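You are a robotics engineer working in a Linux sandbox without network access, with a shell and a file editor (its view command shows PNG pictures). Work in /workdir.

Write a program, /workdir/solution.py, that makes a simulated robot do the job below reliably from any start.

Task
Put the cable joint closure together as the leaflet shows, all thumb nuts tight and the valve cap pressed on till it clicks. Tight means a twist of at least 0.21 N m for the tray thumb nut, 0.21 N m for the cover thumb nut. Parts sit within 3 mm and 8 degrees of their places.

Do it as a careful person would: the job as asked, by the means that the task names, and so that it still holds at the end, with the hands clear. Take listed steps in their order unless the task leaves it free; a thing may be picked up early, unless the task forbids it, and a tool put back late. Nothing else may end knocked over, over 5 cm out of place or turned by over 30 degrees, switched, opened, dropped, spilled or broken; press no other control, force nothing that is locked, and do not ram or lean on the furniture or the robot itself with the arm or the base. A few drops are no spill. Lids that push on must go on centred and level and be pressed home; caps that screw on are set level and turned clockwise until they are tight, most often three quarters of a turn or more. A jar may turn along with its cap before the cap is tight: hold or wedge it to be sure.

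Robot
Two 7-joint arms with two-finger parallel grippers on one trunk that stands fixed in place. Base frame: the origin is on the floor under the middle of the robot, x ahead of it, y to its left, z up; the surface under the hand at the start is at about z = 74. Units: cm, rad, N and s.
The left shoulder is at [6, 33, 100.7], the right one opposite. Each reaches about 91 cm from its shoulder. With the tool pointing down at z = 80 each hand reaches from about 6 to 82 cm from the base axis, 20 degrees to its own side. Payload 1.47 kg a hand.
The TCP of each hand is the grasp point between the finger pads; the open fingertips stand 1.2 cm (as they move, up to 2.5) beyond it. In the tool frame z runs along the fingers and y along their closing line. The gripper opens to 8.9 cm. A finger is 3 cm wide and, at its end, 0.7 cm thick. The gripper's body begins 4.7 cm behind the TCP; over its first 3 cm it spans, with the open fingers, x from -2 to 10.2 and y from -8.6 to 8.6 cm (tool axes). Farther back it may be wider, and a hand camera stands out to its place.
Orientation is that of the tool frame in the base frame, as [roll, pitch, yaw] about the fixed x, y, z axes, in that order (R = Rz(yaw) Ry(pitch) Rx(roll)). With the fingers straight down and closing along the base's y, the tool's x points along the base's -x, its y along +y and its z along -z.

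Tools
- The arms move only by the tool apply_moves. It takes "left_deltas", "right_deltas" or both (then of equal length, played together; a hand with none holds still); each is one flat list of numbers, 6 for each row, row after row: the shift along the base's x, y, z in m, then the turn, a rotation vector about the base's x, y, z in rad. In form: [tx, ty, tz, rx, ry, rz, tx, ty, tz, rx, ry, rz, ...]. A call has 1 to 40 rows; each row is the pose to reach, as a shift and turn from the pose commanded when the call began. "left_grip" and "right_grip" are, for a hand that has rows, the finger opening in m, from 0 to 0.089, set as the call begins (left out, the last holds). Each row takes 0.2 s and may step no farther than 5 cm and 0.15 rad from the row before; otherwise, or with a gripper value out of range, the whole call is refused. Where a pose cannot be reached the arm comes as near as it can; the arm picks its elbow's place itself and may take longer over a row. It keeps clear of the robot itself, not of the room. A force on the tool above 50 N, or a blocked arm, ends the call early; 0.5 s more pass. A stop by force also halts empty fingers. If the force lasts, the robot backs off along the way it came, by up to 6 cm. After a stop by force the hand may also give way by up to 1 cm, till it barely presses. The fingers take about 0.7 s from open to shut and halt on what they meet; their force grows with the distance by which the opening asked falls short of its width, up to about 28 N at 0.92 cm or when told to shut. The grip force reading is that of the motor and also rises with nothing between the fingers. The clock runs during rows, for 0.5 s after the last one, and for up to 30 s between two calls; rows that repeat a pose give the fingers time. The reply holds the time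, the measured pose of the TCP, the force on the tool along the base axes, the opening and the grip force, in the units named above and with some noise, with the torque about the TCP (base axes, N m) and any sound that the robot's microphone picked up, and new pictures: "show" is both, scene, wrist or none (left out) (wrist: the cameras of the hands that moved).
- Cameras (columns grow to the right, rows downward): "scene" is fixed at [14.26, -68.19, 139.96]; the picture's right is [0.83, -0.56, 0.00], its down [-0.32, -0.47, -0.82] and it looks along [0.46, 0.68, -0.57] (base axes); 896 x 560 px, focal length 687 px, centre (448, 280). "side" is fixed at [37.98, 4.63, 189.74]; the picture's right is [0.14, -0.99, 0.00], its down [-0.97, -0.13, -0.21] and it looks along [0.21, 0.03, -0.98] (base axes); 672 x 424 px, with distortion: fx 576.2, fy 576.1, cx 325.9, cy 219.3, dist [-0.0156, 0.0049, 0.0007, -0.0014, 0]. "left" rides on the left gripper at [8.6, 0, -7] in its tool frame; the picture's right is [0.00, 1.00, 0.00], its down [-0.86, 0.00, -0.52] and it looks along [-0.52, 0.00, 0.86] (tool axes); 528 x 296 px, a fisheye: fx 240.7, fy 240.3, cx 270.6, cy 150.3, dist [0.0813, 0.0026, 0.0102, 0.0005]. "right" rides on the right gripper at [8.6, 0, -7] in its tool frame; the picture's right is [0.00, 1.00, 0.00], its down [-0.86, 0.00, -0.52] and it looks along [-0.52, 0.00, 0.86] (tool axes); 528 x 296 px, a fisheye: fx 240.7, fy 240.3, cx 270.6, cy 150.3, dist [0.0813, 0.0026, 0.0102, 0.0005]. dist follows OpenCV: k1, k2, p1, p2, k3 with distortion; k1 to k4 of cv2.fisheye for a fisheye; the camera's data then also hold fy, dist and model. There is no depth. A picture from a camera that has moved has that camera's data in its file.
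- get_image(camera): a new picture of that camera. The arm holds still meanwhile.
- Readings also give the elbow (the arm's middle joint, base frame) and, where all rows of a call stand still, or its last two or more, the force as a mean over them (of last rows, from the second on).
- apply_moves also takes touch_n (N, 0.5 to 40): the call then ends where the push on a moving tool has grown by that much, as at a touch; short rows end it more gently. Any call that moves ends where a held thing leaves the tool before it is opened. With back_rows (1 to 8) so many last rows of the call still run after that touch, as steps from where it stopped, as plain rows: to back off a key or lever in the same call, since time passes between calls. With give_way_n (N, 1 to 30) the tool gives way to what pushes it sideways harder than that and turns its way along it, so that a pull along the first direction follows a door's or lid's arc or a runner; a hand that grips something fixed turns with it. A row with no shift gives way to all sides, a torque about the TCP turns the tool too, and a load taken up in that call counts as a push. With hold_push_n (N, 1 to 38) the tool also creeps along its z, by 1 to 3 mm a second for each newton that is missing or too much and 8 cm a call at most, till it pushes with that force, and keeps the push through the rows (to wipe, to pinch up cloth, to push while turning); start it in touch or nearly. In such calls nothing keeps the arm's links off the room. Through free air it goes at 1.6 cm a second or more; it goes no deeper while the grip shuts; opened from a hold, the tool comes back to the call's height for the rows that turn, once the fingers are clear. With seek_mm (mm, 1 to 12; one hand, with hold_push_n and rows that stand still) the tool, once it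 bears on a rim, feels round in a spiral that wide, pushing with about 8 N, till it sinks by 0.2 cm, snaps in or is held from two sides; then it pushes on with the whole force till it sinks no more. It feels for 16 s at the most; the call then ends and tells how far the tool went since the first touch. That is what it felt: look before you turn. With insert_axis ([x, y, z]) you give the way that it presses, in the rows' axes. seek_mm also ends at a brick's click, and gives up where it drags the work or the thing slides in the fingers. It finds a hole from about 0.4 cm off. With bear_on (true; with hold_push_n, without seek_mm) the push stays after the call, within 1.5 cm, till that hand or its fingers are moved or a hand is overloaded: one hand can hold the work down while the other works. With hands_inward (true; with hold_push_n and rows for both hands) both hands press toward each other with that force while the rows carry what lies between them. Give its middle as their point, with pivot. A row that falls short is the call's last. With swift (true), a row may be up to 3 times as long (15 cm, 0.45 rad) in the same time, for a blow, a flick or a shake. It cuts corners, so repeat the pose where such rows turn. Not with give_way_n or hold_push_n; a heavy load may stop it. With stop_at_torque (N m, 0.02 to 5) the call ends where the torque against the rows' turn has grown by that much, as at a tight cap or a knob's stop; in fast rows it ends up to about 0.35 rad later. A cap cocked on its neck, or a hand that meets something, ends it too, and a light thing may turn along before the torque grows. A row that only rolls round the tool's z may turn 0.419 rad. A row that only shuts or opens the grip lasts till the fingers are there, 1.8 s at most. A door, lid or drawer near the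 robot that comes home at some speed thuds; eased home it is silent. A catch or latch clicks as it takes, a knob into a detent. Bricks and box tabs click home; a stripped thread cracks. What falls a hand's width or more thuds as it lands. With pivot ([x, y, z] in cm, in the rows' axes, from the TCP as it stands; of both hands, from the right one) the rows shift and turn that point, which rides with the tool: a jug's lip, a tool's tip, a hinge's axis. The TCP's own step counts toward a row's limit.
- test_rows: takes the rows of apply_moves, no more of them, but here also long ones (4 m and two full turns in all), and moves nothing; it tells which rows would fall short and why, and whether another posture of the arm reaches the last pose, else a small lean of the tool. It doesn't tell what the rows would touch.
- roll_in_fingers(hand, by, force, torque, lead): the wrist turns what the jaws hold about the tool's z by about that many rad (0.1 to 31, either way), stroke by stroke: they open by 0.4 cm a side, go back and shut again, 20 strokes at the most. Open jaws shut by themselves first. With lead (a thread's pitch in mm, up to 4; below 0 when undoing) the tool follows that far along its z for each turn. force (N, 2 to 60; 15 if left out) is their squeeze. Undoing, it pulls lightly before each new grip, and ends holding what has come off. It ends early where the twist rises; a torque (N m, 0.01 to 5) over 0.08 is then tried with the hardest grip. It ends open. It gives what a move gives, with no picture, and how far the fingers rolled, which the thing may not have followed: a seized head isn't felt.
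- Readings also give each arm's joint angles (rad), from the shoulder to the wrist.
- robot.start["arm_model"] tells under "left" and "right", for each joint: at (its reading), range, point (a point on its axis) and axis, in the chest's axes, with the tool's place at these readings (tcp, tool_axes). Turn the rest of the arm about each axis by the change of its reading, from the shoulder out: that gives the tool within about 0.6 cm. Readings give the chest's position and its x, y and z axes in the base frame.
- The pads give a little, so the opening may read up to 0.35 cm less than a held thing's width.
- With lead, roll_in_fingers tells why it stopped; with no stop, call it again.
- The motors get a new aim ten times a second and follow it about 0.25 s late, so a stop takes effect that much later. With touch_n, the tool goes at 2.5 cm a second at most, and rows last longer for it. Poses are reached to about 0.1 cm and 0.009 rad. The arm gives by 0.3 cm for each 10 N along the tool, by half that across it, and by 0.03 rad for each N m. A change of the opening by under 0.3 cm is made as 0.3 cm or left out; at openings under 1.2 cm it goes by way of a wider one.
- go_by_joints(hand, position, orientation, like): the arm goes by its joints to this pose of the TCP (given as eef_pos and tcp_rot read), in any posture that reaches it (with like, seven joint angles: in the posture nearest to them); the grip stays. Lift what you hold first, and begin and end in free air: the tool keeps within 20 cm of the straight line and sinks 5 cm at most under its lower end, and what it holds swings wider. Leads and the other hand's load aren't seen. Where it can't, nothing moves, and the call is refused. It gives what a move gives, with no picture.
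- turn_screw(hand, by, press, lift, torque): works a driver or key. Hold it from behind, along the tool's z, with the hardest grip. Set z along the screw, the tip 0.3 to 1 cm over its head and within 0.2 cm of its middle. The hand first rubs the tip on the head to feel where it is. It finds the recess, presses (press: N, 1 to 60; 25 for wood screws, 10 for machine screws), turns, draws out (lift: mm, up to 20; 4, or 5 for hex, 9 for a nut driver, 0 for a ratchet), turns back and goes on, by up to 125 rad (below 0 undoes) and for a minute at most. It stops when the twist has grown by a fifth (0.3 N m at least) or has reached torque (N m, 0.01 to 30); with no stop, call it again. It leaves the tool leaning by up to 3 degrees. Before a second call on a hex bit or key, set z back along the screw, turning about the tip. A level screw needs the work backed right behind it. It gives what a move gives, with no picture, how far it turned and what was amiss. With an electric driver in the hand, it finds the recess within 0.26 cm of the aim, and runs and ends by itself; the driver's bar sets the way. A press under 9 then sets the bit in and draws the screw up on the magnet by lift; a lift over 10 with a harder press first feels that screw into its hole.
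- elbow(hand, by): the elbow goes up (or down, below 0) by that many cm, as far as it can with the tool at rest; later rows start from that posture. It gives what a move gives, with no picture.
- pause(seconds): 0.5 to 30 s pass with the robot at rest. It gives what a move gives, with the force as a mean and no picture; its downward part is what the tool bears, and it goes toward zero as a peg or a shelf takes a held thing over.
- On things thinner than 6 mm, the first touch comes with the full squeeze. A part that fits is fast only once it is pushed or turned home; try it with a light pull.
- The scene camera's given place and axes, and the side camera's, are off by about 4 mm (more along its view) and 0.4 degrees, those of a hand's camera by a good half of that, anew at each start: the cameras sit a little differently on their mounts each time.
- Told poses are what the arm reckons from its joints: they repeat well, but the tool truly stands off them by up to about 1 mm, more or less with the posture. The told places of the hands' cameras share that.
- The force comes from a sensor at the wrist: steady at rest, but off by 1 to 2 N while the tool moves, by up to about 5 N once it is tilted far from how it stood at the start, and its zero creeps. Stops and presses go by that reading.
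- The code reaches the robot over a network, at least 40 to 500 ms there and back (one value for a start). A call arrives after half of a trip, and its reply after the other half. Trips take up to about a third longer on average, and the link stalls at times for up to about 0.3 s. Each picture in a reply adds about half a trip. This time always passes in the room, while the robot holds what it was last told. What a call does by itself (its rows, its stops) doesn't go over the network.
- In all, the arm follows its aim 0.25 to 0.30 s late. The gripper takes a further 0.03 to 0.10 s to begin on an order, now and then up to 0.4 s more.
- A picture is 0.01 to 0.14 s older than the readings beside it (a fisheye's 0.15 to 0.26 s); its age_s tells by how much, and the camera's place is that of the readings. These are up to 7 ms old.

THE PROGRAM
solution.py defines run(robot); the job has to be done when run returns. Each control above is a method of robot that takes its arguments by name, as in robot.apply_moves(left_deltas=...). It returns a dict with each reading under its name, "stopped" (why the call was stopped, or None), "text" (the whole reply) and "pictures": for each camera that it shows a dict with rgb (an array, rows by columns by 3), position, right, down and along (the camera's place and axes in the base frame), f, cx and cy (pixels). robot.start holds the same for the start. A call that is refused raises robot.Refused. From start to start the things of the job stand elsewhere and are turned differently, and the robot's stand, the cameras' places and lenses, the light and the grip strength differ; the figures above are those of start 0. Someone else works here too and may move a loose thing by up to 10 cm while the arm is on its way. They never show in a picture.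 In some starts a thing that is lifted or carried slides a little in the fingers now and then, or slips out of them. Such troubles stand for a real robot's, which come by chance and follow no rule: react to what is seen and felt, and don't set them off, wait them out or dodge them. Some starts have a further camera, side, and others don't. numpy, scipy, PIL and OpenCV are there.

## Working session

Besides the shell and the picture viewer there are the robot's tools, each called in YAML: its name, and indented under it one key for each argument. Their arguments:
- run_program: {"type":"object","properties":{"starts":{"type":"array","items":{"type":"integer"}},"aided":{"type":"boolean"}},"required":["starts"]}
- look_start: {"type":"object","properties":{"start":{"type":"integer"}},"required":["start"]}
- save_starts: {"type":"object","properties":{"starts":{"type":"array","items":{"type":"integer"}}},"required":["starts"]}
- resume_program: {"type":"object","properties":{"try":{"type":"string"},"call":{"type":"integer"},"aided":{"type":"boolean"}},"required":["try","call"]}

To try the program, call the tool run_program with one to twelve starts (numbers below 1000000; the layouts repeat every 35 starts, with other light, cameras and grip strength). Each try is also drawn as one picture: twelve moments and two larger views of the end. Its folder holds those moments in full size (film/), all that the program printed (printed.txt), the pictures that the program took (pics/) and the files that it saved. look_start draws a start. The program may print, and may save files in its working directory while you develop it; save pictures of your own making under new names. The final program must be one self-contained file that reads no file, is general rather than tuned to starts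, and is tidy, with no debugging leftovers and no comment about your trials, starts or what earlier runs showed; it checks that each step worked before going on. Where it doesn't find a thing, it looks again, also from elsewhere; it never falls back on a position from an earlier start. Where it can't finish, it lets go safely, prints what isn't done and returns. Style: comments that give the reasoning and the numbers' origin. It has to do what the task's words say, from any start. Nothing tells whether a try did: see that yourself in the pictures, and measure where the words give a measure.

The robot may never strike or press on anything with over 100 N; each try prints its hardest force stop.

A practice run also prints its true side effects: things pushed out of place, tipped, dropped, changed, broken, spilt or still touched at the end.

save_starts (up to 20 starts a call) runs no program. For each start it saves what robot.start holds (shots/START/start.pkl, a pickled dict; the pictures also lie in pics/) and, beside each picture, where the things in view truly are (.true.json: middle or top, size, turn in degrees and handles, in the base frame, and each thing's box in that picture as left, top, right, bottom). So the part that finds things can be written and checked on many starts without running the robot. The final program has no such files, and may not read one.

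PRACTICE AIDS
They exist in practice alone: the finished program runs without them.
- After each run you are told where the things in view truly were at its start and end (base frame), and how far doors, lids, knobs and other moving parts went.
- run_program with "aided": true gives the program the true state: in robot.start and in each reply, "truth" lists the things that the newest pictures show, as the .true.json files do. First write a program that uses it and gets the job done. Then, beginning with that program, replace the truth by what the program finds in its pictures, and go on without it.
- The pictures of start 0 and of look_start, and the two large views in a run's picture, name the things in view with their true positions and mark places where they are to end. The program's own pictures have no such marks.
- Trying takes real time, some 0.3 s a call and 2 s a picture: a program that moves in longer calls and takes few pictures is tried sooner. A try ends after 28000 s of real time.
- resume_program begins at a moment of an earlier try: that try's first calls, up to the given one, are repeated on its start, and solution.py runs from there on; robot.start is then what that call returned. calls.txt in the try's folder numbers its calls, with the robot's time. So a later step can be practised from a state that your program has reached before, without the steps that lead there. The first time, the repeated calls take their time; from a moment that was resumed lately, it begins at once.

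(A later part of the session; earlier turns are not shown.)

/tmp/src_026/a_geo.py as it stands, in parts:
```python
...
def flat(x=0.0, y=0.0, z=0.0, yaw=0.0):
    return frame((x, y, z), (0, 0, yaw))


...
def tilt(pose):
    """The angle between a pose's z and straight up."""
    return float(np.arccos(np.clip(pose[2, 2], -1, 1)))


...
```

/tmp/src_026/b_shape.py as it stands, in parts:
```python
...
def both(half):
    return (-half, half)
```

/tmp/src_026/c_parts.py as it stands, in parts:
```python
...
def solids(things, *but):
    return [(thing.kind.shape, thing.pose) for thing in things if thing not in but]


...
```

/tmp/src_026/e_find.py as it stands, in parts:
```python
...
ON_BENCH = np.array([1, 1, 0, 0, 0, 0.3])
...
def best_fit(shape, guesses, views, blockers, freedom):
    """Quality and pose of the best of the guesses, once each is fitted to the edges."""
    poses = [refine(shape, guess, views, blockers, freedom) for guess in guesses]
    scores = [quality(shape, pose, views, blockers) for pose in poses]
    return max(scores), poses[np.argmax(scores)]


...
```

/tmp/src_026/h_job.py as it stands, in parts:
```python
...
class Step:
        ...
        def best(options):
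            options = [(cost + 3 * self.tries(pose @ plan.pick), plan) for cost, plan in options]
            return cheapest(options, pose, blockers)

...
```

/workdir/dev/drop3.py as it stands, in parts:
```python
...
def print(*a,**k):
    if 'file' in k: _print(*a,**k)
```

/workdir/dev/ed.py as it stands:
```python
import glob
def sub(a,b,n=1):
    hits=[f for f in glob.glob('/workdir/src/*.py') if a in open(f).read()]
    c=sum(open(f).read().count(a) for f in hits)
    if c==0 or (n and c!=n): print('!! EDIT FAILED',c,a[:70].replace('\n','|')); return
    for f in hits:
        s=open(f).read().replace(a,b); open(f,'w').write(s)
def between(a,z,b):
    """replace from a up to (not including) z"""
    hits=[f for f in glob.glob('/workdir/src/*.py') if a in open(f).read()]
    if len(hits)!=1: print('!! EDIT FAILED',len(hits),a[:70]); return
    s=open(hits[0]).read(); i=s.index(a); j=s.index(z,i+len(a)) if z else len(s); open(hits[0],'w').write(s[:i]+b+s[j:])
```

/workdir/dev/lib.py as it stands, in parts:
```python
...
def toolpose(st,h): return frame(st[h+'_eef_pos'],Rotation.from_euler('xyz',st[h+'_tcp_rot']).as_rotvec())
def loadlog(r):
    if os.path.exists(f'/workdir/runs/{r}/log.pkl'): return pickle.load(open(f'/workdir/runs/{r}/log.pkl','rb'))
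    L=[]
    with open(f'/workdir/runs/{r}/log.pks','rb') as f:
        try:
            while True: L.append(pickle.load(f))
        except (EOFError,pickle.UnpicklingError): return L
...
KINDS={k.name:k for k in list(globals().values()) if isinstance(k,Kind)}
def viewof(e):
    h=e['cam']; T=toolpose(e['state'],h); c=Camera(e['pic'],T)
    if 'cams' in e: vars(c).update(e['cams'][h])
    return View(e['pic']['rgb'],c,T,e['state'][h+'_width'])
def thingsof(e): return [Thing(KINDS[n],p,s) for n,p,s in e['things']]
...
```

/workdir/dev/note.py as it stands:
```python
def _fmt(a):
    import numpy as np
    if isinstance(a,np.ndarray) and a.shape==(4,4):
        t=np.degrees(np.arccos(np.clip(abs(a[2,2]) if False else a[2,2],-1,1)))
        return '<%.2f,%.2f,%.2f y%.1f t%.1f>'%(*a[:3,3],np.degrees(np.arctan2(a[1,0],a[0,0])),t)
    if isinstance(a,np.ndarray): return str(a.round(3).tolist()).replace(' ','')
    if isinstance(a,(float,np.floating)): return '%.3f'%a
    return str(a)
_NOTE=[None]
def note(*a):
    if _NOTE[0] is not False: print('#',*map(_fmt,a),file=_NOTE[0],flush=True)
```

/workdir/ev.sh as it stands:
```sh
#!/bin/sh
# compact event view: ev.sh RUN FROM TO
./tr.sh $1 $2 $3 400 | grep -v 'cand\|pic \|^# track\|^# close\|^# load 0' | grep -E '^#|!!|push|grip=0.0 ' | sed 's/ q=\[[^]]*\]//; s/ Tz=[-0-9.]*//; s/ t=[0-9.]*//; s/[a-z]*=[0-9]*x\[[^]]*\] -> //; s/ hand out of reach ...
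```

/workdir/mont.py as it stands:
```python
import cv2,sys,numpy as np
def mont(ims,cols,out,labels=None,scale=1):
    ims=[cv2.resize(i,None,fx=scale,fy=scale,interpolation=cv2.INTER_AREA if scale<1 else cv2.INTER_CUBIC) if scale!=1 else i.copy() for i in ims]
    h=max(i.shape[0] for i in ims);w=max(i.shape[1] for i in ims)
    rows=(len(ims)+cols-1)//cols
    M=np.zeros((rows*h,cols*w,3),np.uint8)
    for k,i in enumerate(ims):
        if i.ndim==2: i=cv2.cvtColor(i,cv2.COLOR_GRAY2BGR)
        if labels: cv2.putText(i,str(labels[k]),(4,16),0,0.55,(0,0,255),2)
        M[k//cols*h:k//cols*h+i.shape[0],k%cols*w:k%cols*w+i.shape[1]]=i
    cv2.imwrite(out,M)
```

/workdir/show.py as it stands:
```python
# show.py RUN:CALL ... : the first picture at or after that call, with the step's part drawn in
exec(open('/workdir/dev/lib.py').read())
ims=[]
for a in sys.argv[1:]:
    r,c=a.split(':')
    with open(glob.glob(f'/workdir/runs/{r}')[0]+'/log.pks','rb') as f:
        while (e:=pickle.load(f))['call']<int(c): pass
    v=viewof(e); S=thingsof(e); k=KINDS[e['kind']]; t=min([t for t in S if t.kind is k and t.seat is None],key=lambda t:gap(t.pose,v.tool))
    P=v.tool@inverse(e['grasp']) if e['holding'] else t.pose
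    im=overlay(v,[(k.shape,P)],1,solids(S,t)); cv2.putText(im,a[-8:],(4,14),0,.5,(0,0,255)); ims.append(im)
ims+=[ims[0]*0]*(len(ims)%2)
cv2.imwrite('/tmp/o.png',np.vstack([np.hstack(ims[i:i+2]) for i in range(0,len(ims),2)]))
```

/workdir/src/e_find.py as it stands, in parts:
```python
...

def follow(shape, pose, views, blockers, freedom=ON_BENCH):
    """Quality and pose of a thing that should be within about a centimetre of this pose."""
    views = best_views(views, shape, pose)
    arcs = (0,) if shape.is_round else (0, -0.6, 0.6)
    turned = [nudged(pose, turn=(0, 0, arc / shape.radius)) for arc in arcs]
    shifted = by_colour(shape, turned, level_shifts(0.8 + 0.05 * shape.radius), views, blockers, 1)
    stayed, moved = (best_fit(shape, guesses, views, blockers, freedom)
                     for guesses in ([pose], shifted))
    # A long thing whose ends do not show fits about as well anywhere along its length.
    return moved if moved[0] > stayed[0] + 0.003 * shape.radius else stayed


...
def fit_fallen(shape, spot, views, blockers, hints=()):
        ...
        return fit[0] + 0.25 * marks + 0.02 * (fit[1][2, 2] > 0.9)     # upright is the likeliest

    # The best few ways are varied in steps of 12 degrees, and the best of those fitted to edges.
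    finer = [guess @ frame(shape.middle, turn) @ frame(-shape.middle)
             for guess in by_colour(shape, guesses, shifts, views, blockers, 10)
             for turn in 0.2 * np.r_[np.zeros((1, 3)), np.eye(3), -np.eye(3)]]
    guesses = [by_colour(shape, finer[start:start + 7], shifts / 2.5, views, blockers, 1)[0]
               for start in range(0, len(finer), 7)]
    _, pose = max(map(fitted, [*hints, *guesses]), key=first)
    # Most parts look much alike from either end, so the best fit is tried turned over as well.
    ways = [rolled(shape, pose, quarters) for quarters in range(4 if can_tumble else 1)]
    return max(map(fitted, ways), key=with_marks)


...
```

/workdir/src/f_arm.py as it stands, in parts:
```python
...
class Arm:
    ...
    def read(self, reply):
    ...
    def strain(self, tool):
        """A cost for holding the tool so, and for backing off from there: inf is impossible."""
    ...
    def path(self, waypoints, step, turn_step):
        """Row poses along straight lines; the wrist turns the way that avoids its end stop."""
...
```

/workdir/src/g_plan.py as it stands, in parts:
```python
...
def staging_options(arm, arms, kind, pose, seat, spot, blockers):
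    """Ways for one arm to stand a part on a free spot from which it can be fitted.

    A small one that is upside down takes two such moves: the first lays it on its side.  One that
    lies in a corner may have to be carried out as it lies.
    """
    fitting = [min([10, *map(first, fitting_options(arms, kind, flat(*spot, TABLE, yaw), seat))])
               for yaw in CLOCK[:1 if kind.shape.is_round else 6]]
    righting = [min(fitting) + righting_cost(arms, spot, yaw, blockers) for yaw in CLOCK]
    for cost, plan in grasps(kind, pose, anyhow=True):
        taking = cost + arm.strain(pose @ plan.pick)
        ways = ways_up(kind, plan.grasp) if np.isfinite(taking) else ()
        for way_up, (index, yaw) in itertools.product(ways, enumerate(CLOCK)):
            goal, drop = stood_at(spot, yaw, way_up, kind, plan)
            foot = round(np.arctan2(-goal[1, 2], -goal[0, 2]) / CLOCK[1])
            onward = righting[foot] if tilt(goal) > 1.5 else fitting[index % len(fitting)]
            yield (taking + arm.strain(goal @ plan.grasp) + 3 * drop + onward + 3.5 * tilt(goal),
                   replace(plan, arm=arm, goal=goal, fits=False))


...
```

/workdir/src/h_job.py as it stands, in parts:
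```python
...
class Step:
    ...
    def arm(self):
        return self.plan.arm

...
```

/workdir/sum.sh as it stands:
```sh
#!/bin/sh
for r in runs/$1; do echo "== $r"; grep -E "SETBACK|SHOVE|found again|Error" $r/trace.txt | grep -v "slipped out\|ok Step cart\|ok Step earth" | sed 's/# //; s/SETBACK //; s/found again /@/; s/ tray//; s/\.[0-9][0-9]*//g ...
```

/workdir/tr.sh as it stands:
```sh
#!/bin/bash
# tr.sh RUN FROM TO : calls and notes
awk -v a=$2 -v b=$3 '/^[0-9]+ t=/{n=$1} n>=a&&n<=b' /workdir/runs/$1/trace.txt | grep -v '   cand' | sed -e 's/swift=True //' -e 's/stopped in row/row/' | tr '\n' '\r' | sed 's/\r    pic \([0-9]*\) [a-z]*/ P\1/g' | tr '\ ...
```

run_program:
  starts: [392,411,449,565,534,472]
  aided: true

```text
start 392: the program ran to its end; ended at 1977 s after 538 calls; force stops 0; side effects: none; picture: runs/036_start392/film.png
truly, at the start (base frame, cm): closure shell middle [54.7, -11.8, 77.7], turned -85.0 degrees; cable seal middle [36.3, 1.7, 75.7], turned -56.0 degrees; blanking seal middle [74.3, -16.3, 75.7], turned -108.0 degrees; blanking seal middle [67.3, 0.2, 75.7], turned 166.0 degrees; cable seal middle [68.3, -13.6, 75.7], turned 114.0 degrees; desiccant cartridge middle [32.4, -15.8, 76.3], turned -5.0 degrees; earth link middle [69.9, -26.4, 76.0], turned -52.0 degrees; splice tray middle [43.7, -41.7, 74.5], turned -14.0 degrees; splice tray middle [76.7, -36.9, 74.5], turned -3.0 degrees; splice tray middle [52.2, -52.4, 74.5], turned 8.0 degrees; splice tray middle [56.3, -32.0, 74.5], turned -3.0 degrees; tray lid middle [74.0, -49.5, 75.2], turned -11.0 degrees; closure cover middle [54.5, 26.6, 76.1], turned -21.0 degrees; tray thumb nut middle [74.1, 13.8, 74.8], turned 85.0 degrees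; cover thumb nut middle [66.4, 10.8, 74.8], turned 5.0 degrees; cover thumb nut middle [48.2, 10.0, 74.8], turned -24.0 degrees
truly, at the end (base frame, cm): closure shell middle [54.2, -11.8, 77.7], turned -83.0 degrees; cable seal middle [36.3, 1.7, 75.7], turned -56.0 degrees; blanking seal middle [74.3, -16.3, 75.7], turned -108.0 degrees; blanking seal middle [67.3, 0.2, 75.7], turned 166.0 degrees; cable seal middle [68.3, -13.6, 75.7], turned 114.0 degrees; desiccant cartridge middle [53.1, -2.1, 77.1], turned -3.0 degrees; earth link middle [55.4, -21.5, 76.8], turned 97.0 degrees; splice tray middle [37.6, -32.0, 74.5], turned 60.0 degrees; splice tray middle [37.6, -50.0, 74.5], turned 180.0 degrees; splice tray middle [30.3, 14.5, 74.5], turned 88.0 degrees; splice tray middle [34.4, -12.5, 74.5], turned 90.0 degrees; tray lid middle [54.0, -39.5, 74.2], turned -150.0 degrees; closure cover middle [54.5, 26.6, 76.1], turned -21.0 degrees; tray thumb nut middle [50.4, -13.1, 76.2], turned -83.0 degrees; cover thumb nut middle [66.4, 10.8, 74.8], turned 5.0 degrees; cover thumb nut middle [48.2, 10.0, 74.8], turned -24.0 degrees

start 411: the program ran to its end; ended at 1547 s after 419 calls; force stops 0; side effects: none; picture: runs/036_start411/film.png
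truly, at the start (base frame, cm): closure shell middle [61.0, -4.0, 77.7], turned -90.0 degrees; cable seal middle [79.1, 5.2, 75.7], turned -41.0 degrees; blanking seal middle [70.0, -25.2, 75.7], turned -91.0 degrees; blanking seal middle [64.3, 19.9, 75.7], turned -126.0 degrees; cable seal middle [44.8, -12.9, 75.7], turned 1.0 degrees; desiccant cartridge middle [72.5, -8.0, 76.3], turned -177.0 degrees; earth link middle [38.2, -10.6, 76.0], turned 170.0 degrees; splice tray middle [50.6, -43.0, 74.5], turned 9.0 degrees; splice tray middle [77.0, -29.2, 74.5], turned -95.0 degrees; splice tray middle [68.4, -53.5, 74.5], turned -136.0 degrees; splice tray middle [57.4, -28.6, 74.5], turned -2.0 degrees; tray lid middle [68.2, -40.9, 75.2], turned -1.0 degrees; closure cover middle [73.2, 32.8, 76.1], turned 1.0 degrees; tray thumb nut middle [78.0, 10.6, 74.8], turned 53.0 degrees; cover thumb nut middle [53.8, 17.8, 74.8], turned 30.0 degrees; cover thumb nut middle [73.7, 16.6, 74.8], turned -129.0 degrees
truly, at the end (base frame, cm): closure shell middle [61.0, -4.0, 77.7], turned -90.0 degrees; cable seal middle [79.1, 5.2, 75.7], turned -41.0 degrees; blanking seal middle [71.0, -25.1, 75.7], turned -93.0 degrees; blanking seal middle [64.3, 19.9, 75.7], turned -126.0 degrees; cable seal middle [44.8, -12.9, 75.7], turned 1.0 degrees; desiccant cartridge middle [61.0, 5.8, 77.1], turned -88.0 degrees; earth link middle [61.1, -13.8, 76.8], turned 90.0 degrees; splice tray middle [61.0, -4.0, 75.7], turned 90.0 degrees; splice tray middle [60.9, -3.9, 76.7], turned -90.0 degrees; splice tray middle [61.0, -4.0, 77.7], turned -90.0 degrees; splice tray middle [61.0, -9.5, 79.1], turned 90.0 degrees; tray lid middle [61.1, -3.9, 79.5], turned 90.0 degrees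; closure cover middle [73.2, 32.8, 76.1], turned 1.0 degrees; tray thumb nut middle [44.9, 8.5, 74.8], turned -107.0 degrees; cover thumb nut middle [53.8, 17.8, 74.8], turned 30.0 degrees; cover thumb nut middle [73.7, 16.6, 74.8], turned -129.0 degrees

start 449: the program ran to its end; ended at 596 s after 201 calls; force stops 0; side effects: none; picture: runs/036_start449/film.png
truly, at the start (base frame, cm): closure shell middle [55.3, -8.0, 77.7], turned -90.0 degrees; cable seal middle [64.2, 9.3, 75.7], turned -87.0 degrees; blanking seal middle [51.3, -26.9, 75.7], turned 143.0 degrees; blanking seal middle [39.3, -16.3, 75.7], turned 179.0 degrees; cable seal middle [56.3, 9.1, 75.7], turned -130.0 degrees; desiccant cartridge middle [65.1, -26.1, 76.3], turned -60.0 degrees; earth link middle [60.5, -35.8, 76.0], turned -163.0 degrees; splice tray middle [47.8, -39.0, 74.5], turned -30.0 degrees; splice tray middle [71.2, -39.0, 74.5], turned 1.0 degrees; splice tray middle [64.8, -62.0, 74.5], turned 31.0 degrees; splice tray middle [45.7, -56.2, 74.5], turned -158.0 degrees; tray lid middle [67.4, -48.2, 75.2], turned 2.0 degrees; closure cover middle [58.1, 26.4, 76.1], turned 168.0 degrees; tray thumb nut middle [42.3, 7.5, 74.8], turned -36.0 degrees; cover thumb nut middle [74.4, 5.2, 74.8], turned -45.0 degrees; cover thumb nut middle [70.3, -3.0, 74.8], turned 138.0 degrees
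truly, at the end (base frame, cm): closure shell middle [55.3, -8.0, 77.7], turned -90.0 degrees; cable seal middle [64.2, 9.3, 75.7], turned -87.0 degrees; blanking seal middle [51.3, -26.9, 75.7], turned 143.0 degrees; blanking seal middle [39.3, -16.3, 75.7], turned 179.0 degrees; cable seal middle [56.3, 9.1, 75.7], turned -130.0 degrees; desiccant cartridge middle [55.4, 1.9, 77.1], turned -30.0 degrees; earth link middle [55.3, -17.7, 76.8], turned -91.0 degrees; splice tray middle [55.4, -7.9, 75.7], turned 90.0 degrees; splice tray middle [55.4, -7.9, 76.7], turned 90.0 degrees; splice tray middle [55.4, -7.9, 77.7], turned 90.0 degrees; splice tray middle [55.4, -7.9, 78.7], turned -90.0 degrees; tray lid middle [55.4, -8.0, 79.4], turned 90.0 degrees; closure cover middle [58.1, 26.4, 76.1], turned 168.0 degrees; tray thumb nut middle [55.3, -8.0, 80.9], turned 179.0 degrees; cover thumb nut middle [74.4, 5.2, 74.8], turned -45.0 degrees; cover thumb nut middle [70.3, -3.0, 74.8], turned 138.0 degrees

start 565: the program ran to its end; ended at 541 s after 188 calls; force stops 0; side effects: none; picture: runs/036_start565/film.png
truly, at the start (base frame, cm): closure shell middle [56.8, 14.3, 77.7], turned -91.0 degrees; cable seal middle [67.6, 41.0, 75.7], turned -142.0 degrees; blanking seal middle [38.8, 16.0, 75.7], turned 157.0 degrees; blanking seal middle [69.1, 15.2, 75.7], turned 46.0 degrees; cable seal middle [77.8, 28.5, 75.7], turned -170.0 degrees; desiccant cartridge middle [86.7, -33.5, 76.3], turned 108.0 degrees; earth link middle [67.9, -13.2, 76.0], turned -56.0 degrees; splice tray middle [39.0, 4.5, 74.5], turned -74.0 degrees; splice tray middle [59.5, -38.1, 74.5], turned -165.0 degrees; splice tray middle [54.6, -28.1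, 74.5], turned -6.0 degrees; splice tray middle [31.5, -16.4, 74.5], turned -7.0 degrees; tray lid middle [71.8, -26.0, 75.2], turned 10.0 degrees; closure cover middle [42.6, 44.6, 76.1], turned -167.0 degrees; tray thumb nut middle [85.0, 38.5, 74.8], turned 64.0 degrees; cover thumb nut middle [41.7, 22.2, 74.8], turned -114.0 degrees; cover thumb nut middle [31.6, 22.7, 74.8], turned -47.0 degrees
truly, at the end (base frame, cm): closure shell middle [56.4, 15.7, 77.7], turned -93.0 degrees; cable seal middle [67.6, 41.0, 75.7], turned -142.0 degrees; blanking seal middle [38.8, 16.0, 75.7], turned 157.0 degrees; blanking seal middle [69.1, 15.2, 75.7], turned 46.0 degrees; cable seal middle [77.8, 28.5, 75.7], turned -170.0 degrees; desiccant cartridge middle [56.9, 25.6, 77.1], turned 75.0 degrees; earth link middle [55.9, 5.9, 76.8], turned -93.0 degrees; splice tray middle [56.4, 15.6, 75.7], turned -93.0 degrees; splice tray middle [56.4, 15.6, 76.7], turned -93.0 degrees; splice tray middle [56.4, 15.7, 77.7], turned 87.0 degrees; splice tray middle [56.4, 15.7, 78.7], turned 87.0 degrees; tray lid middle [56.4, 15.7, 79.4], turned 87.0 degrees; closure cover middle [42.6, 44.6, 76.1], turned -167.0 degrees; tray thumb nut middle [56.4, 15.7, 80.9], turned 174.0 degrees; cover thumb nut middle [41.7, 22.2, 74.8], turned -114.0 degrees; cover thumb nut middle [31.6, 22.7, 74.8], turned -47.0 degrees

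start 534: the program ran to its end; ended at 575 s after 196 calls; force stops 0; side effects: none; picture: runs/036_start534/film.png
truly, at the start (base frame, cm): closure shell middle [56.5, 8.7, 77.7], turned -90.0 degrees; cable seal middle [80.3, 32.0, 75.7], turned -141.0 degrees; blanking seal middle [73.6, 13.8, 75.7], turned 174.0 degrees; blanking seal middle [69.7, -11.5, 75.7], turned -107.0 degrees; cable seal middle [70.9, -4.1, 75.7], turned 29.0 degrees; desiccant cartridge middle [71.3, -17.8, 76.3], turned 88.0 degrees; earth link middle [35.5, -13.6, 76.0], turned 162.0 degrees; splice tray middle [45.3, -25.7, 74.5], turned -5.0 degrees; splice tray middle [69.6, -24.0, 74.5], turned 3.0 degrees; splice tray middle [46.3, -39.7, 74.5], turned -126.0 degrees; splice tray middle [57.4, -12.6, 74.5], turned 178.0 degrees; tray lid middle [66.5, -38.2, 75.2], turned 4.0 degrees; closure cover middle [57.3, 44.6, 76.1], turned 4.0 degrees; tray thumb nut middle [68.3, 1.7, 74.8], turned 30.0 degrees; cover thumb nut middle [30.4, 13.1, 74.8], turned -152.0 degrees; cover thumb nut middle [39.8, 16.0, 74.8], turned 175.0 degrees
truly, at the end (base frame, cm): closure shell middle [56.5, 8.7, 77.7], turned -90.0 degrees; cable seal middle [80.3, 32.0, 75.7], turned -141.0 degrees; blanking seal middle [73.6, 13.8, 75.7], turned 174.0 degrees; blanking seal middle [69.7, -11.5, 75.7], turned -107.0 degrees; cable seal middle [70.9, -4.1, 75.7], turned 29.0 degrees; desiccant cartridge middle [56.5, 18.5, 77.1], turned 118.0 degrees; earth link middle [56.6, -1.1, 76.8], turned 90.0 degrees; splice tray middle [56.5, 8.8, 75.7], turned 91.0 degrees; splice tray middle [56.5, 8.8, 76.7], turned 90.0 degrees; splice tray middle [56.5, 8.7, 77.7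], turned -90.0 degrees; splice tray middle [56.5, 8.8, 78.7], turned -90.0 degrees; tray lid middle [56.6, 8.6, 79.4], turned 90.0 degrees; closure cover middle [57.3, 44.6, 76.1], turned 4.0 degrees; tray thumb nut middle [56.5, 8.7, 80.9], turned 148.0 degrees; cover thumb nut middle [30.4, 13.1, 74.8], turned -152.0 degrees; cover thumb nut middle [39.8, 16.0, 74.8], turned 175.0 degrees

start 472: the program ran to its end; ended at 1082 s after 327 calls; force stops 0; side effects: none; picture: runs/036_start472/film.png
truly, at the start (base frame, cm): closure shell middle [56.0, 11.0, 77.7], turned -90.0 degrees; cable seal middle [63.3, 32.8, 75.7], turned -165.0 degrees; blanking seal middle [70.4, -4.3, 75.7], turned 29.0 degrees; blanking seal middle [44.2, 4.2, 75.7], turned -82.0 degrees; cable seal middle [70.4, 27.6, 75.7], turned -77.0 degrees; desiccant cartridge middle [81.1, -18.4, 76.3], turned -41.0 degrees; earth link middle [36.8, 0.1, 76.0], turned -62.0 degrees; splice tray middle [53.7, -19.5, 74.5], turned -1.0 degrees; splice tray middle [70.0, -17.1, 74.5], turned 0.0 degrees; splice tray middle [44.8, -31.4, 74.5], turned 94.0 degrees; splice tray middle [51.2, -8.5, 74.5], turned -1.0 degrees; tray lid middle [74.5, -27.5, 75.2], turned 31.0 degrees; closure cover middle [60.2, 47.9, 76.1], turned 10.0 degrees; tray thumb nut middle [70.3, 1.4, 74.8], turned -51.0 degrees; cover thumb nut middle [42.7, 15.8, 74.8], turned -162.0 degrees; cover thumb nut middle [71.1, 32.7, 74.8], turned -131.0 degrees
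truly, at the end (base frame, cm): closure shell middle [56.0, 11.0, 77.7], turned -90.0 degrees; cable seal middle [63.3, 32.8, 75.7], turned -165.0 degrees; blanking seal middle [70.4, -4.3, 75.7], turned 29.0 degrees; blanking seal middle [44.2, 4.2, 75.7], turned -82.0 degrees; cable seal middle [70.4, 27.6, 75.7], turned -77.0 degrees; desiccant cartridge middle [56.1, 20.8, 77.1], turned 49.0 degrees; earth link middle [56.1, 1.2, 76.8], turned -90.0 degrees; splice tray middle [56.1, 11.0, 75.7], turned 90.0 degrees; splice tray middle [56.1, 11.1, 76.7], turned 90.0 degrees; splice tray middle [56.1, 11.1, 77.7], turned -90.0 degrees; splice tray middle [56.1, 11.1, 78.7], turned 90.0 degrees; tray lid middle [56.1, 11.0, 79.4], turned 90.0 degrees; closure cover middle [60.2, 47.9, 76.1], turned 10.0 degrees; tray thumb nut middle [56.0, 11.0, 80.9], turned -18.0 degrees; cover thumb nut middle [42.7, 15.8, 74.8], turned -162.0 degrees; cover thumb nut middle [71.1, 32.7, 74.8], turned -131.0 degrees
```

```bash
cd /workdir; ./sum.sh '027*'
```

```text
== runs/027*
grep: runs/027*/trace.txt: No such file or directory
```

```bash
cd /workdir && ./sum.sh '036*' 1900
```

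```text
== runs/036_start392
@earth link <71,-23,74 y-29 t90>;@earth link <37,-9,74 y-60 t0>;@blue <30,14,74 y119 t0>;ok blue;ok orange;@green <52,-50,74 y149 t0>;ok green;ok brown;ok lid;DROP <50,-9,86 y-24 t17>;tray nut it is nowhere to be seen;tray nut it is nowhere to be seen;tray nut it is nowhere to be seen;FAILED nut the tray thumb nut would not go to its place;ok Removal lid;ok Removal brown;@green <50,-7,79 y-85 t72>;@green <50,-7,78 y-83 t82>;ok Removal green;ok Removal orange;ok Removal blue;tray nut it is nowhere to be seen;tray nut it is nowhere to be seen;tray nut it is nowhere to be seen;FAILED nut the tray thumb nut would not go to its place;

== runs/036_start411
ok blue;@orange <48,-41,75 y-119 t180>;@orange <49,-42,74 y30 t0>;ok orange;@green <69,-54,74 y42 t0>;green it does not seem to be home;@green <61,-3,77 y-90 t0>;ok green;@brown <38,7,75 y85 t180>;@brown <41,8,74 y52 t0>;ok brown;ok lid;@tray nut <70,-1,75 y-160 t180>;@tray nut <60,-25,75 y126 t180>;@tray nut <60,-25,75 y93 t180>;@tray nut <60,-25,75 y147 t180>;@tray nut <60,-26,75 y93 t164>;tray nut the left arm fell short;@tray nut <59,-26,75 y86 t180>;@tray nut <60,-26,75 y120 t180>;@tray nut <60,-25,75 y109 t180>;@tray nut <60,-26,75 y136 t180>;@tray nut <60,-25,75 y87 t180>;@tray nut <66,-28,74 y132 t0>;DROP <56,-0,86 y-177 t24>;@tray nut <57,0,78 y-55 t10>;FAILED nut the tray thumb nut would not go to its place;

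== runs/036_start449
ok blue;@orange <43,-39,74 y150 t0>;ok orange;ok green;@brown <47,-48,75 y-148 t180>;@brown <49,-46,74 y30 t0>;ok brown;ok lid;DROP <51,-10,86 y29 t15>;@tray nut <53,-8,81 y33 t162>;@tray nut <38,5,75 y-105 t90>;@tray nut <38,5,74 y13 t0>;ok nut;

== runs/036_start472
@blue <36,-15,75 y-179 t180>;@blue <30,-2,75 y-119 t180>;@blue <33,-2,74 y-1 t0>;ok blue;orange it is not where it was;@orange <67,-12,74 y177 t1>;ok orange;@green <33,-1,75 y-179 t180>;@green <32,-2,74 y150 t0>;ok green;ok brown;ok lid;DROP <51,11,86 y87 t24>;tray nut it is nowhere to be seen;@tray nut <54,8,81 y-109 t179>;@tray nut <40,-4,75 y-75 t90>;@tray nut <40,-5,74 y17 t0>;ok nut;

== runs/036_start534
@blue <34,-4,74 y120 t0>;ok blue;ok orange;@green <34,0,75 y89 t180>;@green <34,-1,75 y-60 t180>;@green <34,1,74 y-91 t0>;ok green;ok brown;ok lid;DROP <52,9,86 y31 t24>;@tray nut <53,8,79 y-11 t12>;tray nut the fingers did not close on it;@tray nut <53,8,79 y-33 t10>;ok nut;

== runs/036_start565
ok blue;@orange <34,-0,74 y120 t0>;ok orange;ok green;@brown <40,-12,74 y149 t0>;ok brown;ok lid;DROP <52,15,86 y1 t24>;@tray nut <52,15,80 y125 t60>;ok nut;
```

```bash
cd /workdir && grep -v "pic " runs/036_start411/trace.txt | sed -n '/found again brown tray <38/,/ok Step tray lid/p' | sed 's/ q=\[[^]]*\]//; s/ Tz=[-0-9.]*//; s/ t=[0-9.]*//; s/[a-z]*=[0-9]*x\[[^]]*\] -> //' | grep -E '#|!!|grip=0.0 ' | grep -v "load" | cut -c1-170 | head -50
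```

```text
# found again brown tray <38.65,7.98,75.00 y85.8 t180.0>
# PLAN brown tray 0.000 left False 0.700 <38.65,7.98,75.00 y85.8 t180.0> <38.57,6.86,76.52 y85.8 t120.0> <39.00,9.74,81.45 y-90.0 t135.0> 5.400 <39.00,11.50,80.76 y90.0 t
# track brown tray 0.895 <38.67,8.00,75.00 y85.9 t180.0> [0.023,0.021,0.0]
# track brown tray 0.862 <38.65,7.92,75.00 y85.8 t180.0> [-0.022,-0.079,0.0]
# track brown tray 0.908 <38.66,8.00,74.97 y85.9 t180.0> [0.011,0.075,-0.028]
153 left_grip=0.0 p=[38.59,6.84,76.49] F=[0.0,0.1,0.3] w=5.4 g=27.4
# gripped 0.000 [0.007,-0.036,-0.0]
155 swift=True p=[39.01,9.82,89.01] F=[0.5,0.6,0.2] w=0.0 g=22.9 !! stopped in row 16 (left hand): the held thing left the tool
# SETBACK brown tray it slipped out of the fingers
156 elbow hand=left by=30 -> p=[38.94,9.77,88.98] F=[0.2,-0.2,0.3] w=0.0 g=23.1 !! left hand out of reach, approached as far as the arm can: row 1
# close 0.574 <41.27,8.66,74.00 y52.4 t0.0>
#    cand orange 0.574 <41.27,8.66,74.00 y52.4 t0.0> 3.000
# found again brown tray <41.27,8.66,74.00 y52.4 t0.0>
# PLAN brown tray 0.000 left True 0.700 <41.27,8.66,74.00 y52.4 t0.0> <41.27,8.66,76.38 y-127.6 t180.0> <61.00,-4.05,80.55 y-90.1 t180.0> 5.400 <61.00,-4.05,78.17 y89.9 t
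160 elbow hand=left by=30 -> p=[39.06,12.14,97.9] F=[-0.3,-0.5,0.0] w=8.87 g=0.0 !! left hand out of reach, approached as far as the arm can: row 1
# track brown tray 0.563 <41.32,8.73,74.00 y52.5 t0.0> [0.043,0.074,0.0]
# track brown tray 0.581 <41.31,8.74,74.00 y52.3 t0.0> [-0.006,0.009,0.0]
# track brown tray 0.592 <41.31,8.74,73.99 y52.3 t0.0> [0.003,-0.002,-0.014]
164 left_grip=0.0 p=[41.31,8.73,76.36] F=[-0.1,-0.4,0.4] w=5.4 g=28.1
# gripped 0.000 [-0.003,-0.01,-0.003]
# inhand brown tray 0.109 [0.184,0.079,-0.082] 0.049 0.257 0.326 0.326
# track shell 0.647 <61.02,-3.96,73.97 y-90.0 t0.0> [0.017,0.087,0.0]
168 touch_n=4.0 p=[61.06,-3.82,82.06] F=[0.4,-0.5,-1.9] w=5.4 g=27.3 !! stopped in row 5 (left hand): touch
# touch brown tray [0.039,0.085,1.514]
# pressed brown tray [0.061,0.073,1.034] [-2.7,4.5,3.5]
# pressed brown tray [0.071,0.073,0.654] [-2.8,4.5,4.2]
# pressed brown tray [0.071,0.083,0.384] [-2.9,4.8,4.4]
# pressed brown tray [0.071,0.078,0.164] [-2.8,4.6,4.5]
# pressed brown tray [0.078,0.068,0.094] [-2.9,4.7,4.9]
# track shell 0.840 <61.03,-3.97,73.99 y-90.0 t0.0> [0.006,-0.007,0.014]
# seated brown tray 0.549 [-0.008,0.013,0.153] [-0.005,0.0,-0.0]
# SETBACK RESULT ok Step brown tray
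# PLAN tray lid 0.000 right True 0.700 <68.21,-40.95,75.00 y-1.2 t0.0> <68.21,-40.95,77.08 y-1.2 t180.0> <61.02,-3.97,81.26 y90.0 t180.0> 5.400 <61.03,-3.97,79.19 y90.0 t
# track tray lid 0.899 <68.16,-40.87,75.00 y-1.0 t0.0> [-0.05,0.08,0.0]
# track tray lid 0.901 <68.14,-40.89,75.00 y-1.0 t0.0> [-0.013,-0.014,0.0]
# track tray lid 0.934 <68.14,-40.88,74.97 y-1.0 t0.0> [-0.005,0.004,-0.033]
180 right_grip=0.0 p=[68.13,-40.86,77.06] F=[0.0,-0.6,0.5] w=5.4 g=27.4
# gripped 0.000 [-0.009,0.02,0.016]
# inhand tray lid 0.004 [-0.004,0.024,0.02] -0.000 0.812 0.808 0.867
# track shell 0.836 <61.06,-4.04,74.05 y-90.1 t0.0> [0.032,-0.073,0.063]
184 touch_n=4.0 p=[61.08,-4.08,81.73] F=[0.1,-0.8,0.7] w=5.4 g=27.9 !! stopped in row 6 (right hand): touch
# touch tray lid [0.021,-0.029,0.388]
# pressed tray lid [0.043,-0.027,0.148] [-2.2,-2.0,6.4]
# track shell 0.861 <61.03,-4.02,73.97 y-90.0 t0.1> [-0.037,0.016,-0.075]
# seated tray lid 0.869 [-0.035,0.036,0.253] [-0.026,0.0,0.002]
# SETBACK RESULT ok Step tray lid
```

```bash
cd /workdir && grep -v "pic " runs/036_start411/trace.txt | sed -n '/found again tray thumb nut <60/,$p' | sed 's/ q=\[[^]]*\]//; s/ Tz=[-0-9.]*//; s/ t=[0-9.]*//; s/[a-z]*=[0-9]*x\[[^]]*\] -> //; s/tray thumb //' | grep -v "load\|cand\|track" | cut -c1-210 | head -20; grep "PLAN tray thumb" runs/036_start4[47]*/trace.txt | grep "False" | cut -c35-240
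```

```text
# found again nut <60.05,-25.94,75.60 y126.9 t180.0>
# PLAN nut 0.000 right False 0.700 <60.05,-25.94,75.60 y126.9 t180.0> <60.05,-25.94,76.60 y21.9 t180.0> <60.00,-26.00,76.60 y75.0 t180.0> 2.700 <60.00,-26.00,75.60 y180.0 t180.0>
228 elbow hand=right by=30 -> p=[60.07,-25.92,80.2] F=[0.0,-0.6,0.6] w=8.87 g=0.2 !! right hand out of reach, approached as far as the arm can: row 1
229 swift=True right_grip=0.041 p=[60.02,-25.95,86.54] F=[0.4,-0.5,0.6] w=4.09 g=0.2
230 touch_n=6 p=[59.88,-25.9,79.78] F=[0.4,-0.6,0.4] w=4.09 g=0.0
231 touch_n=4 p=[60.01,-25.95,76.63] F=[0.3,-0.7,0.9] w=4.09 g=0.1
232 right_grip=0.0 p=[59.99,-25.94,76.62] F=[0.3,-0.8,1.0] w=2.75 g=27.5
# gripped 0.050 [-0.012,0.009,-0.001]
233 p=[59.96,-25.95,80.59] F=[0.2,-0.6,-0.4] w=2.75 g=28.0
234 swift=True p=[59.98,-25.99,89.02] F=[0.2,-0.4,0.1] w=2.75 g=27.7
# inhand nut -0.043 [-0.124,0.012,0.087] 0.000 0.578 0.637 0.670
235 touch_n=4.0 p=[60.04,-25.94,76.62] F=[0.4,-0.7,0.6] w=2.75 g=27.9 !! stopped in row 29 (right hand): touch
236 right_grip=0.033 p=[60.04,-25.94,76.62] F=[0.1,-0.6,0.3] w=3.28 g=0.0
237 p=[60.0,-25.96,83.6] F=[0.3,-0.5,0.3] w=3.28 g=0.0
238 swift=True right_grip=0.089 p=[59.94,-26.04,80.12] F=[0.3,-0.8,0.5] w=8.84 g=0.0
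239 swift=True right_grip=0.089 p=[59.97,-26.02,80.15] F=[0.4,-0.9,0.4] w=8.84 g=0.1
240 swift=True right_grip=0.089 p=[59.99,-25.98,80.11] F=[-0.1,-0.7,0.4] w=8.84 g=0.1
# close 0.640 <60.08,-25.90,73.53 y122.6 t0.5>
241 swift=True right_grip=0.089 p=[43.51,-34.33,93.03] F=[0.0,-0.8,0.8] w=8.84 g=0.0
242 swift=True right_grip=0.089 p=[67.57,-34.21,93.07] F=[0.2,-0.6,0.4] w=8.84 g=0.1
 tray thumb nut 0.000 left False 0.700 <53.64,-8.90,81.60 y33.5 t162.1> <54.57,-7.78,82.56 y-139.4 t122.2> <38.89,5.03,77.01 y-105.0 t165.0> 2.700 <39.00,5.50,75.34 y-15.0 t90.0>
 tray thumb nut 0.000 left False 0.700 <38.65,5.63,75.34 y-105.5 t90.0> <39.25,7.80,77.03 y-105.5 t120.0> <38.15,4.04,76.96 y-120.0 t150.0> 2.700 <39.00,5.50,74.71 y-120.0 t0.0>
 tray thumb nut 0.000 right False 0.700 <54.59,8.34,81.17 y-109.7 t179.9> <55.10,7.26,82.23 y115.2 t120.0> <40.23,-3.98,76.96 y105.0 t150.0> 2.700 <40.50,-5.00,75.76 y-165.0 t90.0>
 tray thumb nut 0.000 right False 0.700 <40.52,-4.90,75.34 y-75.5 t90.0> <41.50,-6.98,77.18 y80.4 t118.9> <41.88,-6.29,76.96 y-45.0 t150.0> 2.700 <40.50,-5.00,74.70 y-30.0 t0.0>
```

```bash
cd /workdir && cat runs/0[123]*/trace.txt | grep "# close\|found again" | grep -c .; grep "# close\|found again" runs/0[123]*/trace.txt | grep ",73\.[0-7]" | cut -c1-120 | head; cat > /tmp/ed11.py <<'EOF'
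exec(open('/workdir/dev/ed.py').read())
sub('''            onward = righting[foot] if tilt(goal) > 1.5 else fitting[index % len(fitting)]
            yield (taking + arm.strain(goal @ plan.grasp) + 3 * drop + onward + 3.5 * tilt(goal),
''','''            onward = righting[foot] if tilt(goal) > 1.5 else fitting[index % len(fitting)]
            onward += 2 * tilt(goal) + tilt(goal) ** 2     # the moves that righting it still takes
            yield (taking + arm.strain(goal @ plan.grasp) + 3 * drop + onward,
''')
sub('''def follow(shape, pose''','''def out_of_step(shape, pose):
    """The poses that a plate may be taken to have: its holes and pockets repeat every 5.5 cm."""
    return [pose @ flat(x) for x in both(5.5) if shape.is_plate]


def follow(shape, pose''')
sub('''for guesses in ([pose], shifted))''','''for guesses in ([pose], shifted + out_of_step(shape, *shifted)))''')
sub('''    _, pose = max(map(fitted, [*hints, *guesses]), key=first)
''','''    best = max(map(fitted, [*hints, *guesses]), key=first)
    _, pose = max([best, *map(fitted, out_of_step(shape, best[1]))], key=first)
''')
EOF
python3 /tmp/ed11.py; cat > /tmp/t4.py <<'EOF'
exec(open('/workdir/dev/lib.py').read())
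out=[]
for d in sorted(glob.glob('/workdir/runs/02[26]_*')+glob.glob('/workdir/runs/036_*'))[int(sys.argv[1])::2]:
    for e in loadlog(os.path.basename(d)):
        if e.get('kind') and KINDS[e['kind']].shape.is_plate and not e['holding'] and e['state'][e['cam']+'_width']<8:
            S=thingsof(e); t=[t for t in S if t.kind.name==e['kind']][0]; T=toolpose(e['state'],e['cam'])
            if np.linalg.norm((T-t.pose)[:3,3])>15: continue
            v=viewof(e); sh=t.kind.shape; B=solids(S,t)
            a=best_fit(sh,[t.pose],[v],B,ON_BENCH)[0]; b=best_fit(sh,out_of_step(sh,t.pose),[v],B,ON_BENCH)[0]
            out.append((round(b-a,2),round(a,2),d[-12:],e['call'],e['kind'],round(np.degrees(tilt(t.pose)))))
out.sort(reverse=True); print(len(out),np.median([o[0] for o in out]))
for o in [o for o in out if o[0]+o[1]>0.4][:7]: print(*o)
EOF
export OMP_NUM_THREADS=1; (timeout 500 python3 /tmp/t4.py 0 > /tmp/a0 & timeout 500 python3 /tmp/t4.py 1 >/tmp/a1; wait); cat /tmp/a0 /tmp/a1; ./ev.sh 036_start392 1 999 | grep -n "Removal blue"; grep -A12 "Removal blue" runs/036_start392/trace.txt | cut -c1-120
```

```text
1151
runs/016_start212/trace.txt:# found again cover thumb nut <32.34,-3.15,73.45 y30.5 t8.7>
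runs/016_start212/trace.txt:# found again cover thumb nut <71.25,5.26,73.43 y-60.9 t2.1>
runs/016_start216/trace.txt:# found again cover thumb nut <37.25,-2.96,73.54 y-0.3 t2.2>
runs/018_start218/trace.txt:# close 0.276 <53.70,-40.53,73.67 y-154.8 t50.5>
runs/018_start218/trace.txt:# close 0.214 <38.86,-52.28,73.62 y13.3 t80.4>
runs/018_start227/trace.txt:# close 0.204 <53.62,-61.26,73.72 y16.3 t82.5>
runs/018_start227/trace.txt:# close 0.229 <79.08,-67.28,73.43 y162.3 t52.5>
runs/036_start392/trace.txt:# close 0.173 <37.70,-72.46,73.75 y-175.7 t11.1>
runs/036_start411/trace.txt:# close 0.640 <60.08,-25.90,73.53 y122.6 t0.5>
runs/036_start411/trace.txt:# close 0.669 <60.07,-25.94,73.53 y99.6 t0.3>
326 -0.19
0.09 0.48 036_start392 385 blue tray 0
-0.03 0.47 026_start387 299 brown tray 0
-0.06 0.61 026_start385 175 orange tray 123
-0.07 0.56 026_start387 237 brown tray 74
-0.07 0.48 026_start387 238 brown tray 74
-0.08 0.71 026_start387 58 blue tray 60
-0.08 0.6 036_start392 365 green tray 82
332 -0.2
0.29 0.56 036_start411 161 brown tray 0
0.27 0.58 036_start411 162 brown tray 0
0.27 0.43 026_start391 72 blue tray 0
0.23 0.59 036_start411 175 brown tray 0
0.13 0.41 026_start391 82 blue tray 0
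0.01 0.5 026_start391 123 orange tray 28
-0.05 0.7 026_start391 146 orange tray 59
208:# SETBACK RESULT ok Removal blue tray
# SETBACK RESULT ok Removal blue tray
395 t=1380.2 swift=True right_grip=0.089 right=13x[10.49,17.92,2.88,0.01,-0.0,-2.66] -> p=[50.57,-9.66,86.26] F=[-0.7,-1
    pic 234 right
396 t=1383.5 swift=True right_grip=0.089 right=12x[-0.02,-0.01,0.0,0.0,0.0,2.1] -> p=[50.44,-9.71,86.28] F=[-0.6,-1.8,-0
    pic 235 right
397 t=1386.7 swift=True right_grip=0.089 right=12x[0.02,0.01,-0.0,-0.0,-0.0,2.1] -> p=[50.47,-9.67,86.25] F=[-0.5,-2.0,-
    pic 236 right
# close 0.098 <51.94,-10.32,80.16 y49.5 t77.6>
#    cand yellow 0.098 <51.94,-10.32,80.16 y49.5 t77.6> 3.000
398 t=1393.4 swift=True right_grip=0.089 right=15x[-18.06,0.27,6.82,0.58,-0.17,-2.53] -> p=[32.53,-9.47,93.06] F=[-0.6,-
    pic 237 right
399 t=1395.2 elbow hand=right by=30 -> p=[32.42,-9.42,93.05] F=[-0.5,-1.5,-0.6] Tz=0.1 w=8.84 g=0.0 q=[0.6,-0.6,0.2,2.8,
400 t=1397.5 swift=True right_grip=0.089 right=8x[13.02,-12.99,0.03,-0.0,-0.0,-0.0] -> p=[45.49,-22.44,93.11] F=[-0.5,-1
```

```bash
cd /workdir && python3 show.py '036*392:385' '026*391:72' '036*392:395' '036*392:396' '036*392:397' '036*392:401'
```

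```text
Traceback (most recent call last):
  File "/workdir/show.py", line 8, in <module>
    v=viewof(e); S=thingsof(e); k=KINDS[e['kind']]; t=min([t for t in S if t.kind is k and t.seat is None],key=lambda t:gap(t.pose,v.tool))
                                        ~^^^^^^^^
KeyError: 'kind'
```

View /tmp/o.png

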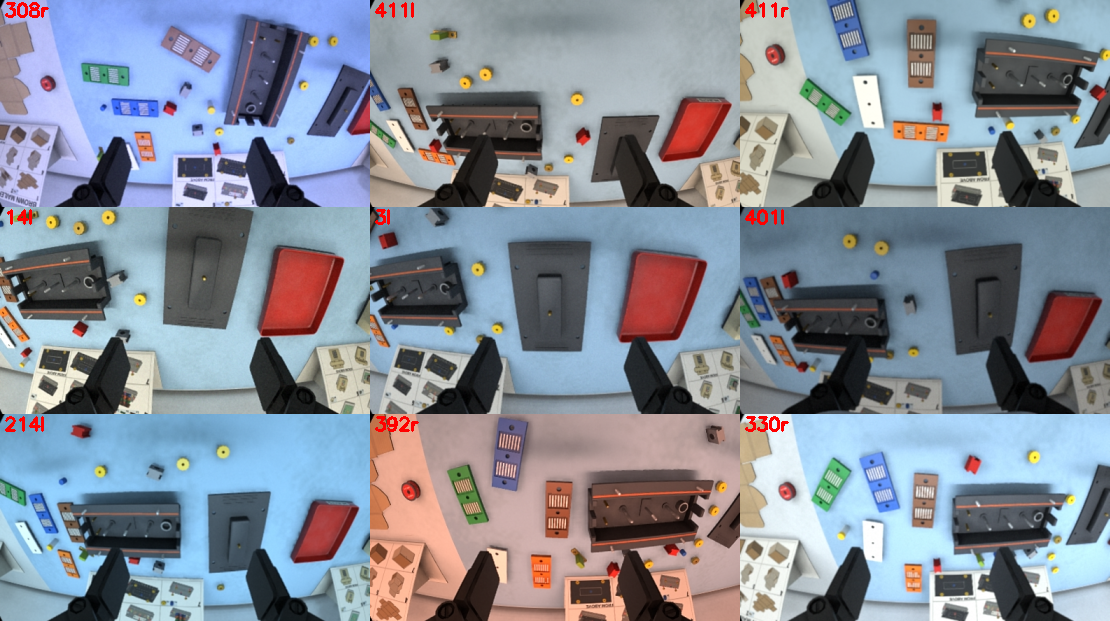

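```bash
cd /workdir && sed -i "s/k=KINDS\[e\['kind'\]\]/k=KINDS[e.get('kind','tray thumb nut')]/; s/if e\['holding'\]/if e.get('holding')/" show.py && python3 show.py '036*392:385' '026*391:72' '036*392:395' '036*392:396' '036*392:397' '036*392:401'; grep -A60 "Removal blue" runs/036_start392/trace.txt | grep '^#' | cut -c1-90 | head -16
```

```text
# SETBACK RESULT ok Removal blue tray
# close 0.098 <51.94,-10.32,80.16 y49.5 t77.6>
#    cand yellow 0.098 <51.94,-10.32,80.16 y49.5 t77.6> 3.000
#    cand yellow 0.903 <48.14,9.95,74.00 y0.0 t0.0> -0.320
#    cand yellow 0.897 <55.11,10.86,74.00 y-0.0 t0.0> -0.320
#    cand yellow 0.814 <66.33,10.87,74.00 y62.5 t0.0> -0.320
#    cand yellow 0.514 <53.01,-1.69,79.77 y-30.4 t158.8> -0.479
#    cand yellow 0.438 <53.11,-3.09,79.46 y71.8 t90.7> -0.479
#    cand yellow 0.416 <52.20,-2.13,78.89 y8.4 t94.6> -0.454
#    cand yellow 0.391 <56.84,-20.71,74.97 y97.3 t74.5> 3.000
#    cand yellow 0.307 <53.93,-22.07,74.00 y0.0 t0.0> 3.000
#    cand yellow 0.287 <49.39,-14.16,74.00 y0.0 t0.0> 3.000
#    cand yellow 0.254 <65.06,6.45,77.69 y113.1 t94.8> 2.408
#    cand yellow 0.124 <51.16,-0.55,74.00 y0.0 t0.0> 1.327
# close 0.325 <57.08,-22.30,75.20 y95.7 t97.3>
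#    cand yellow 0.325 <57.08,-22.30,75.20 y95.7 t97.3> 3.000
```

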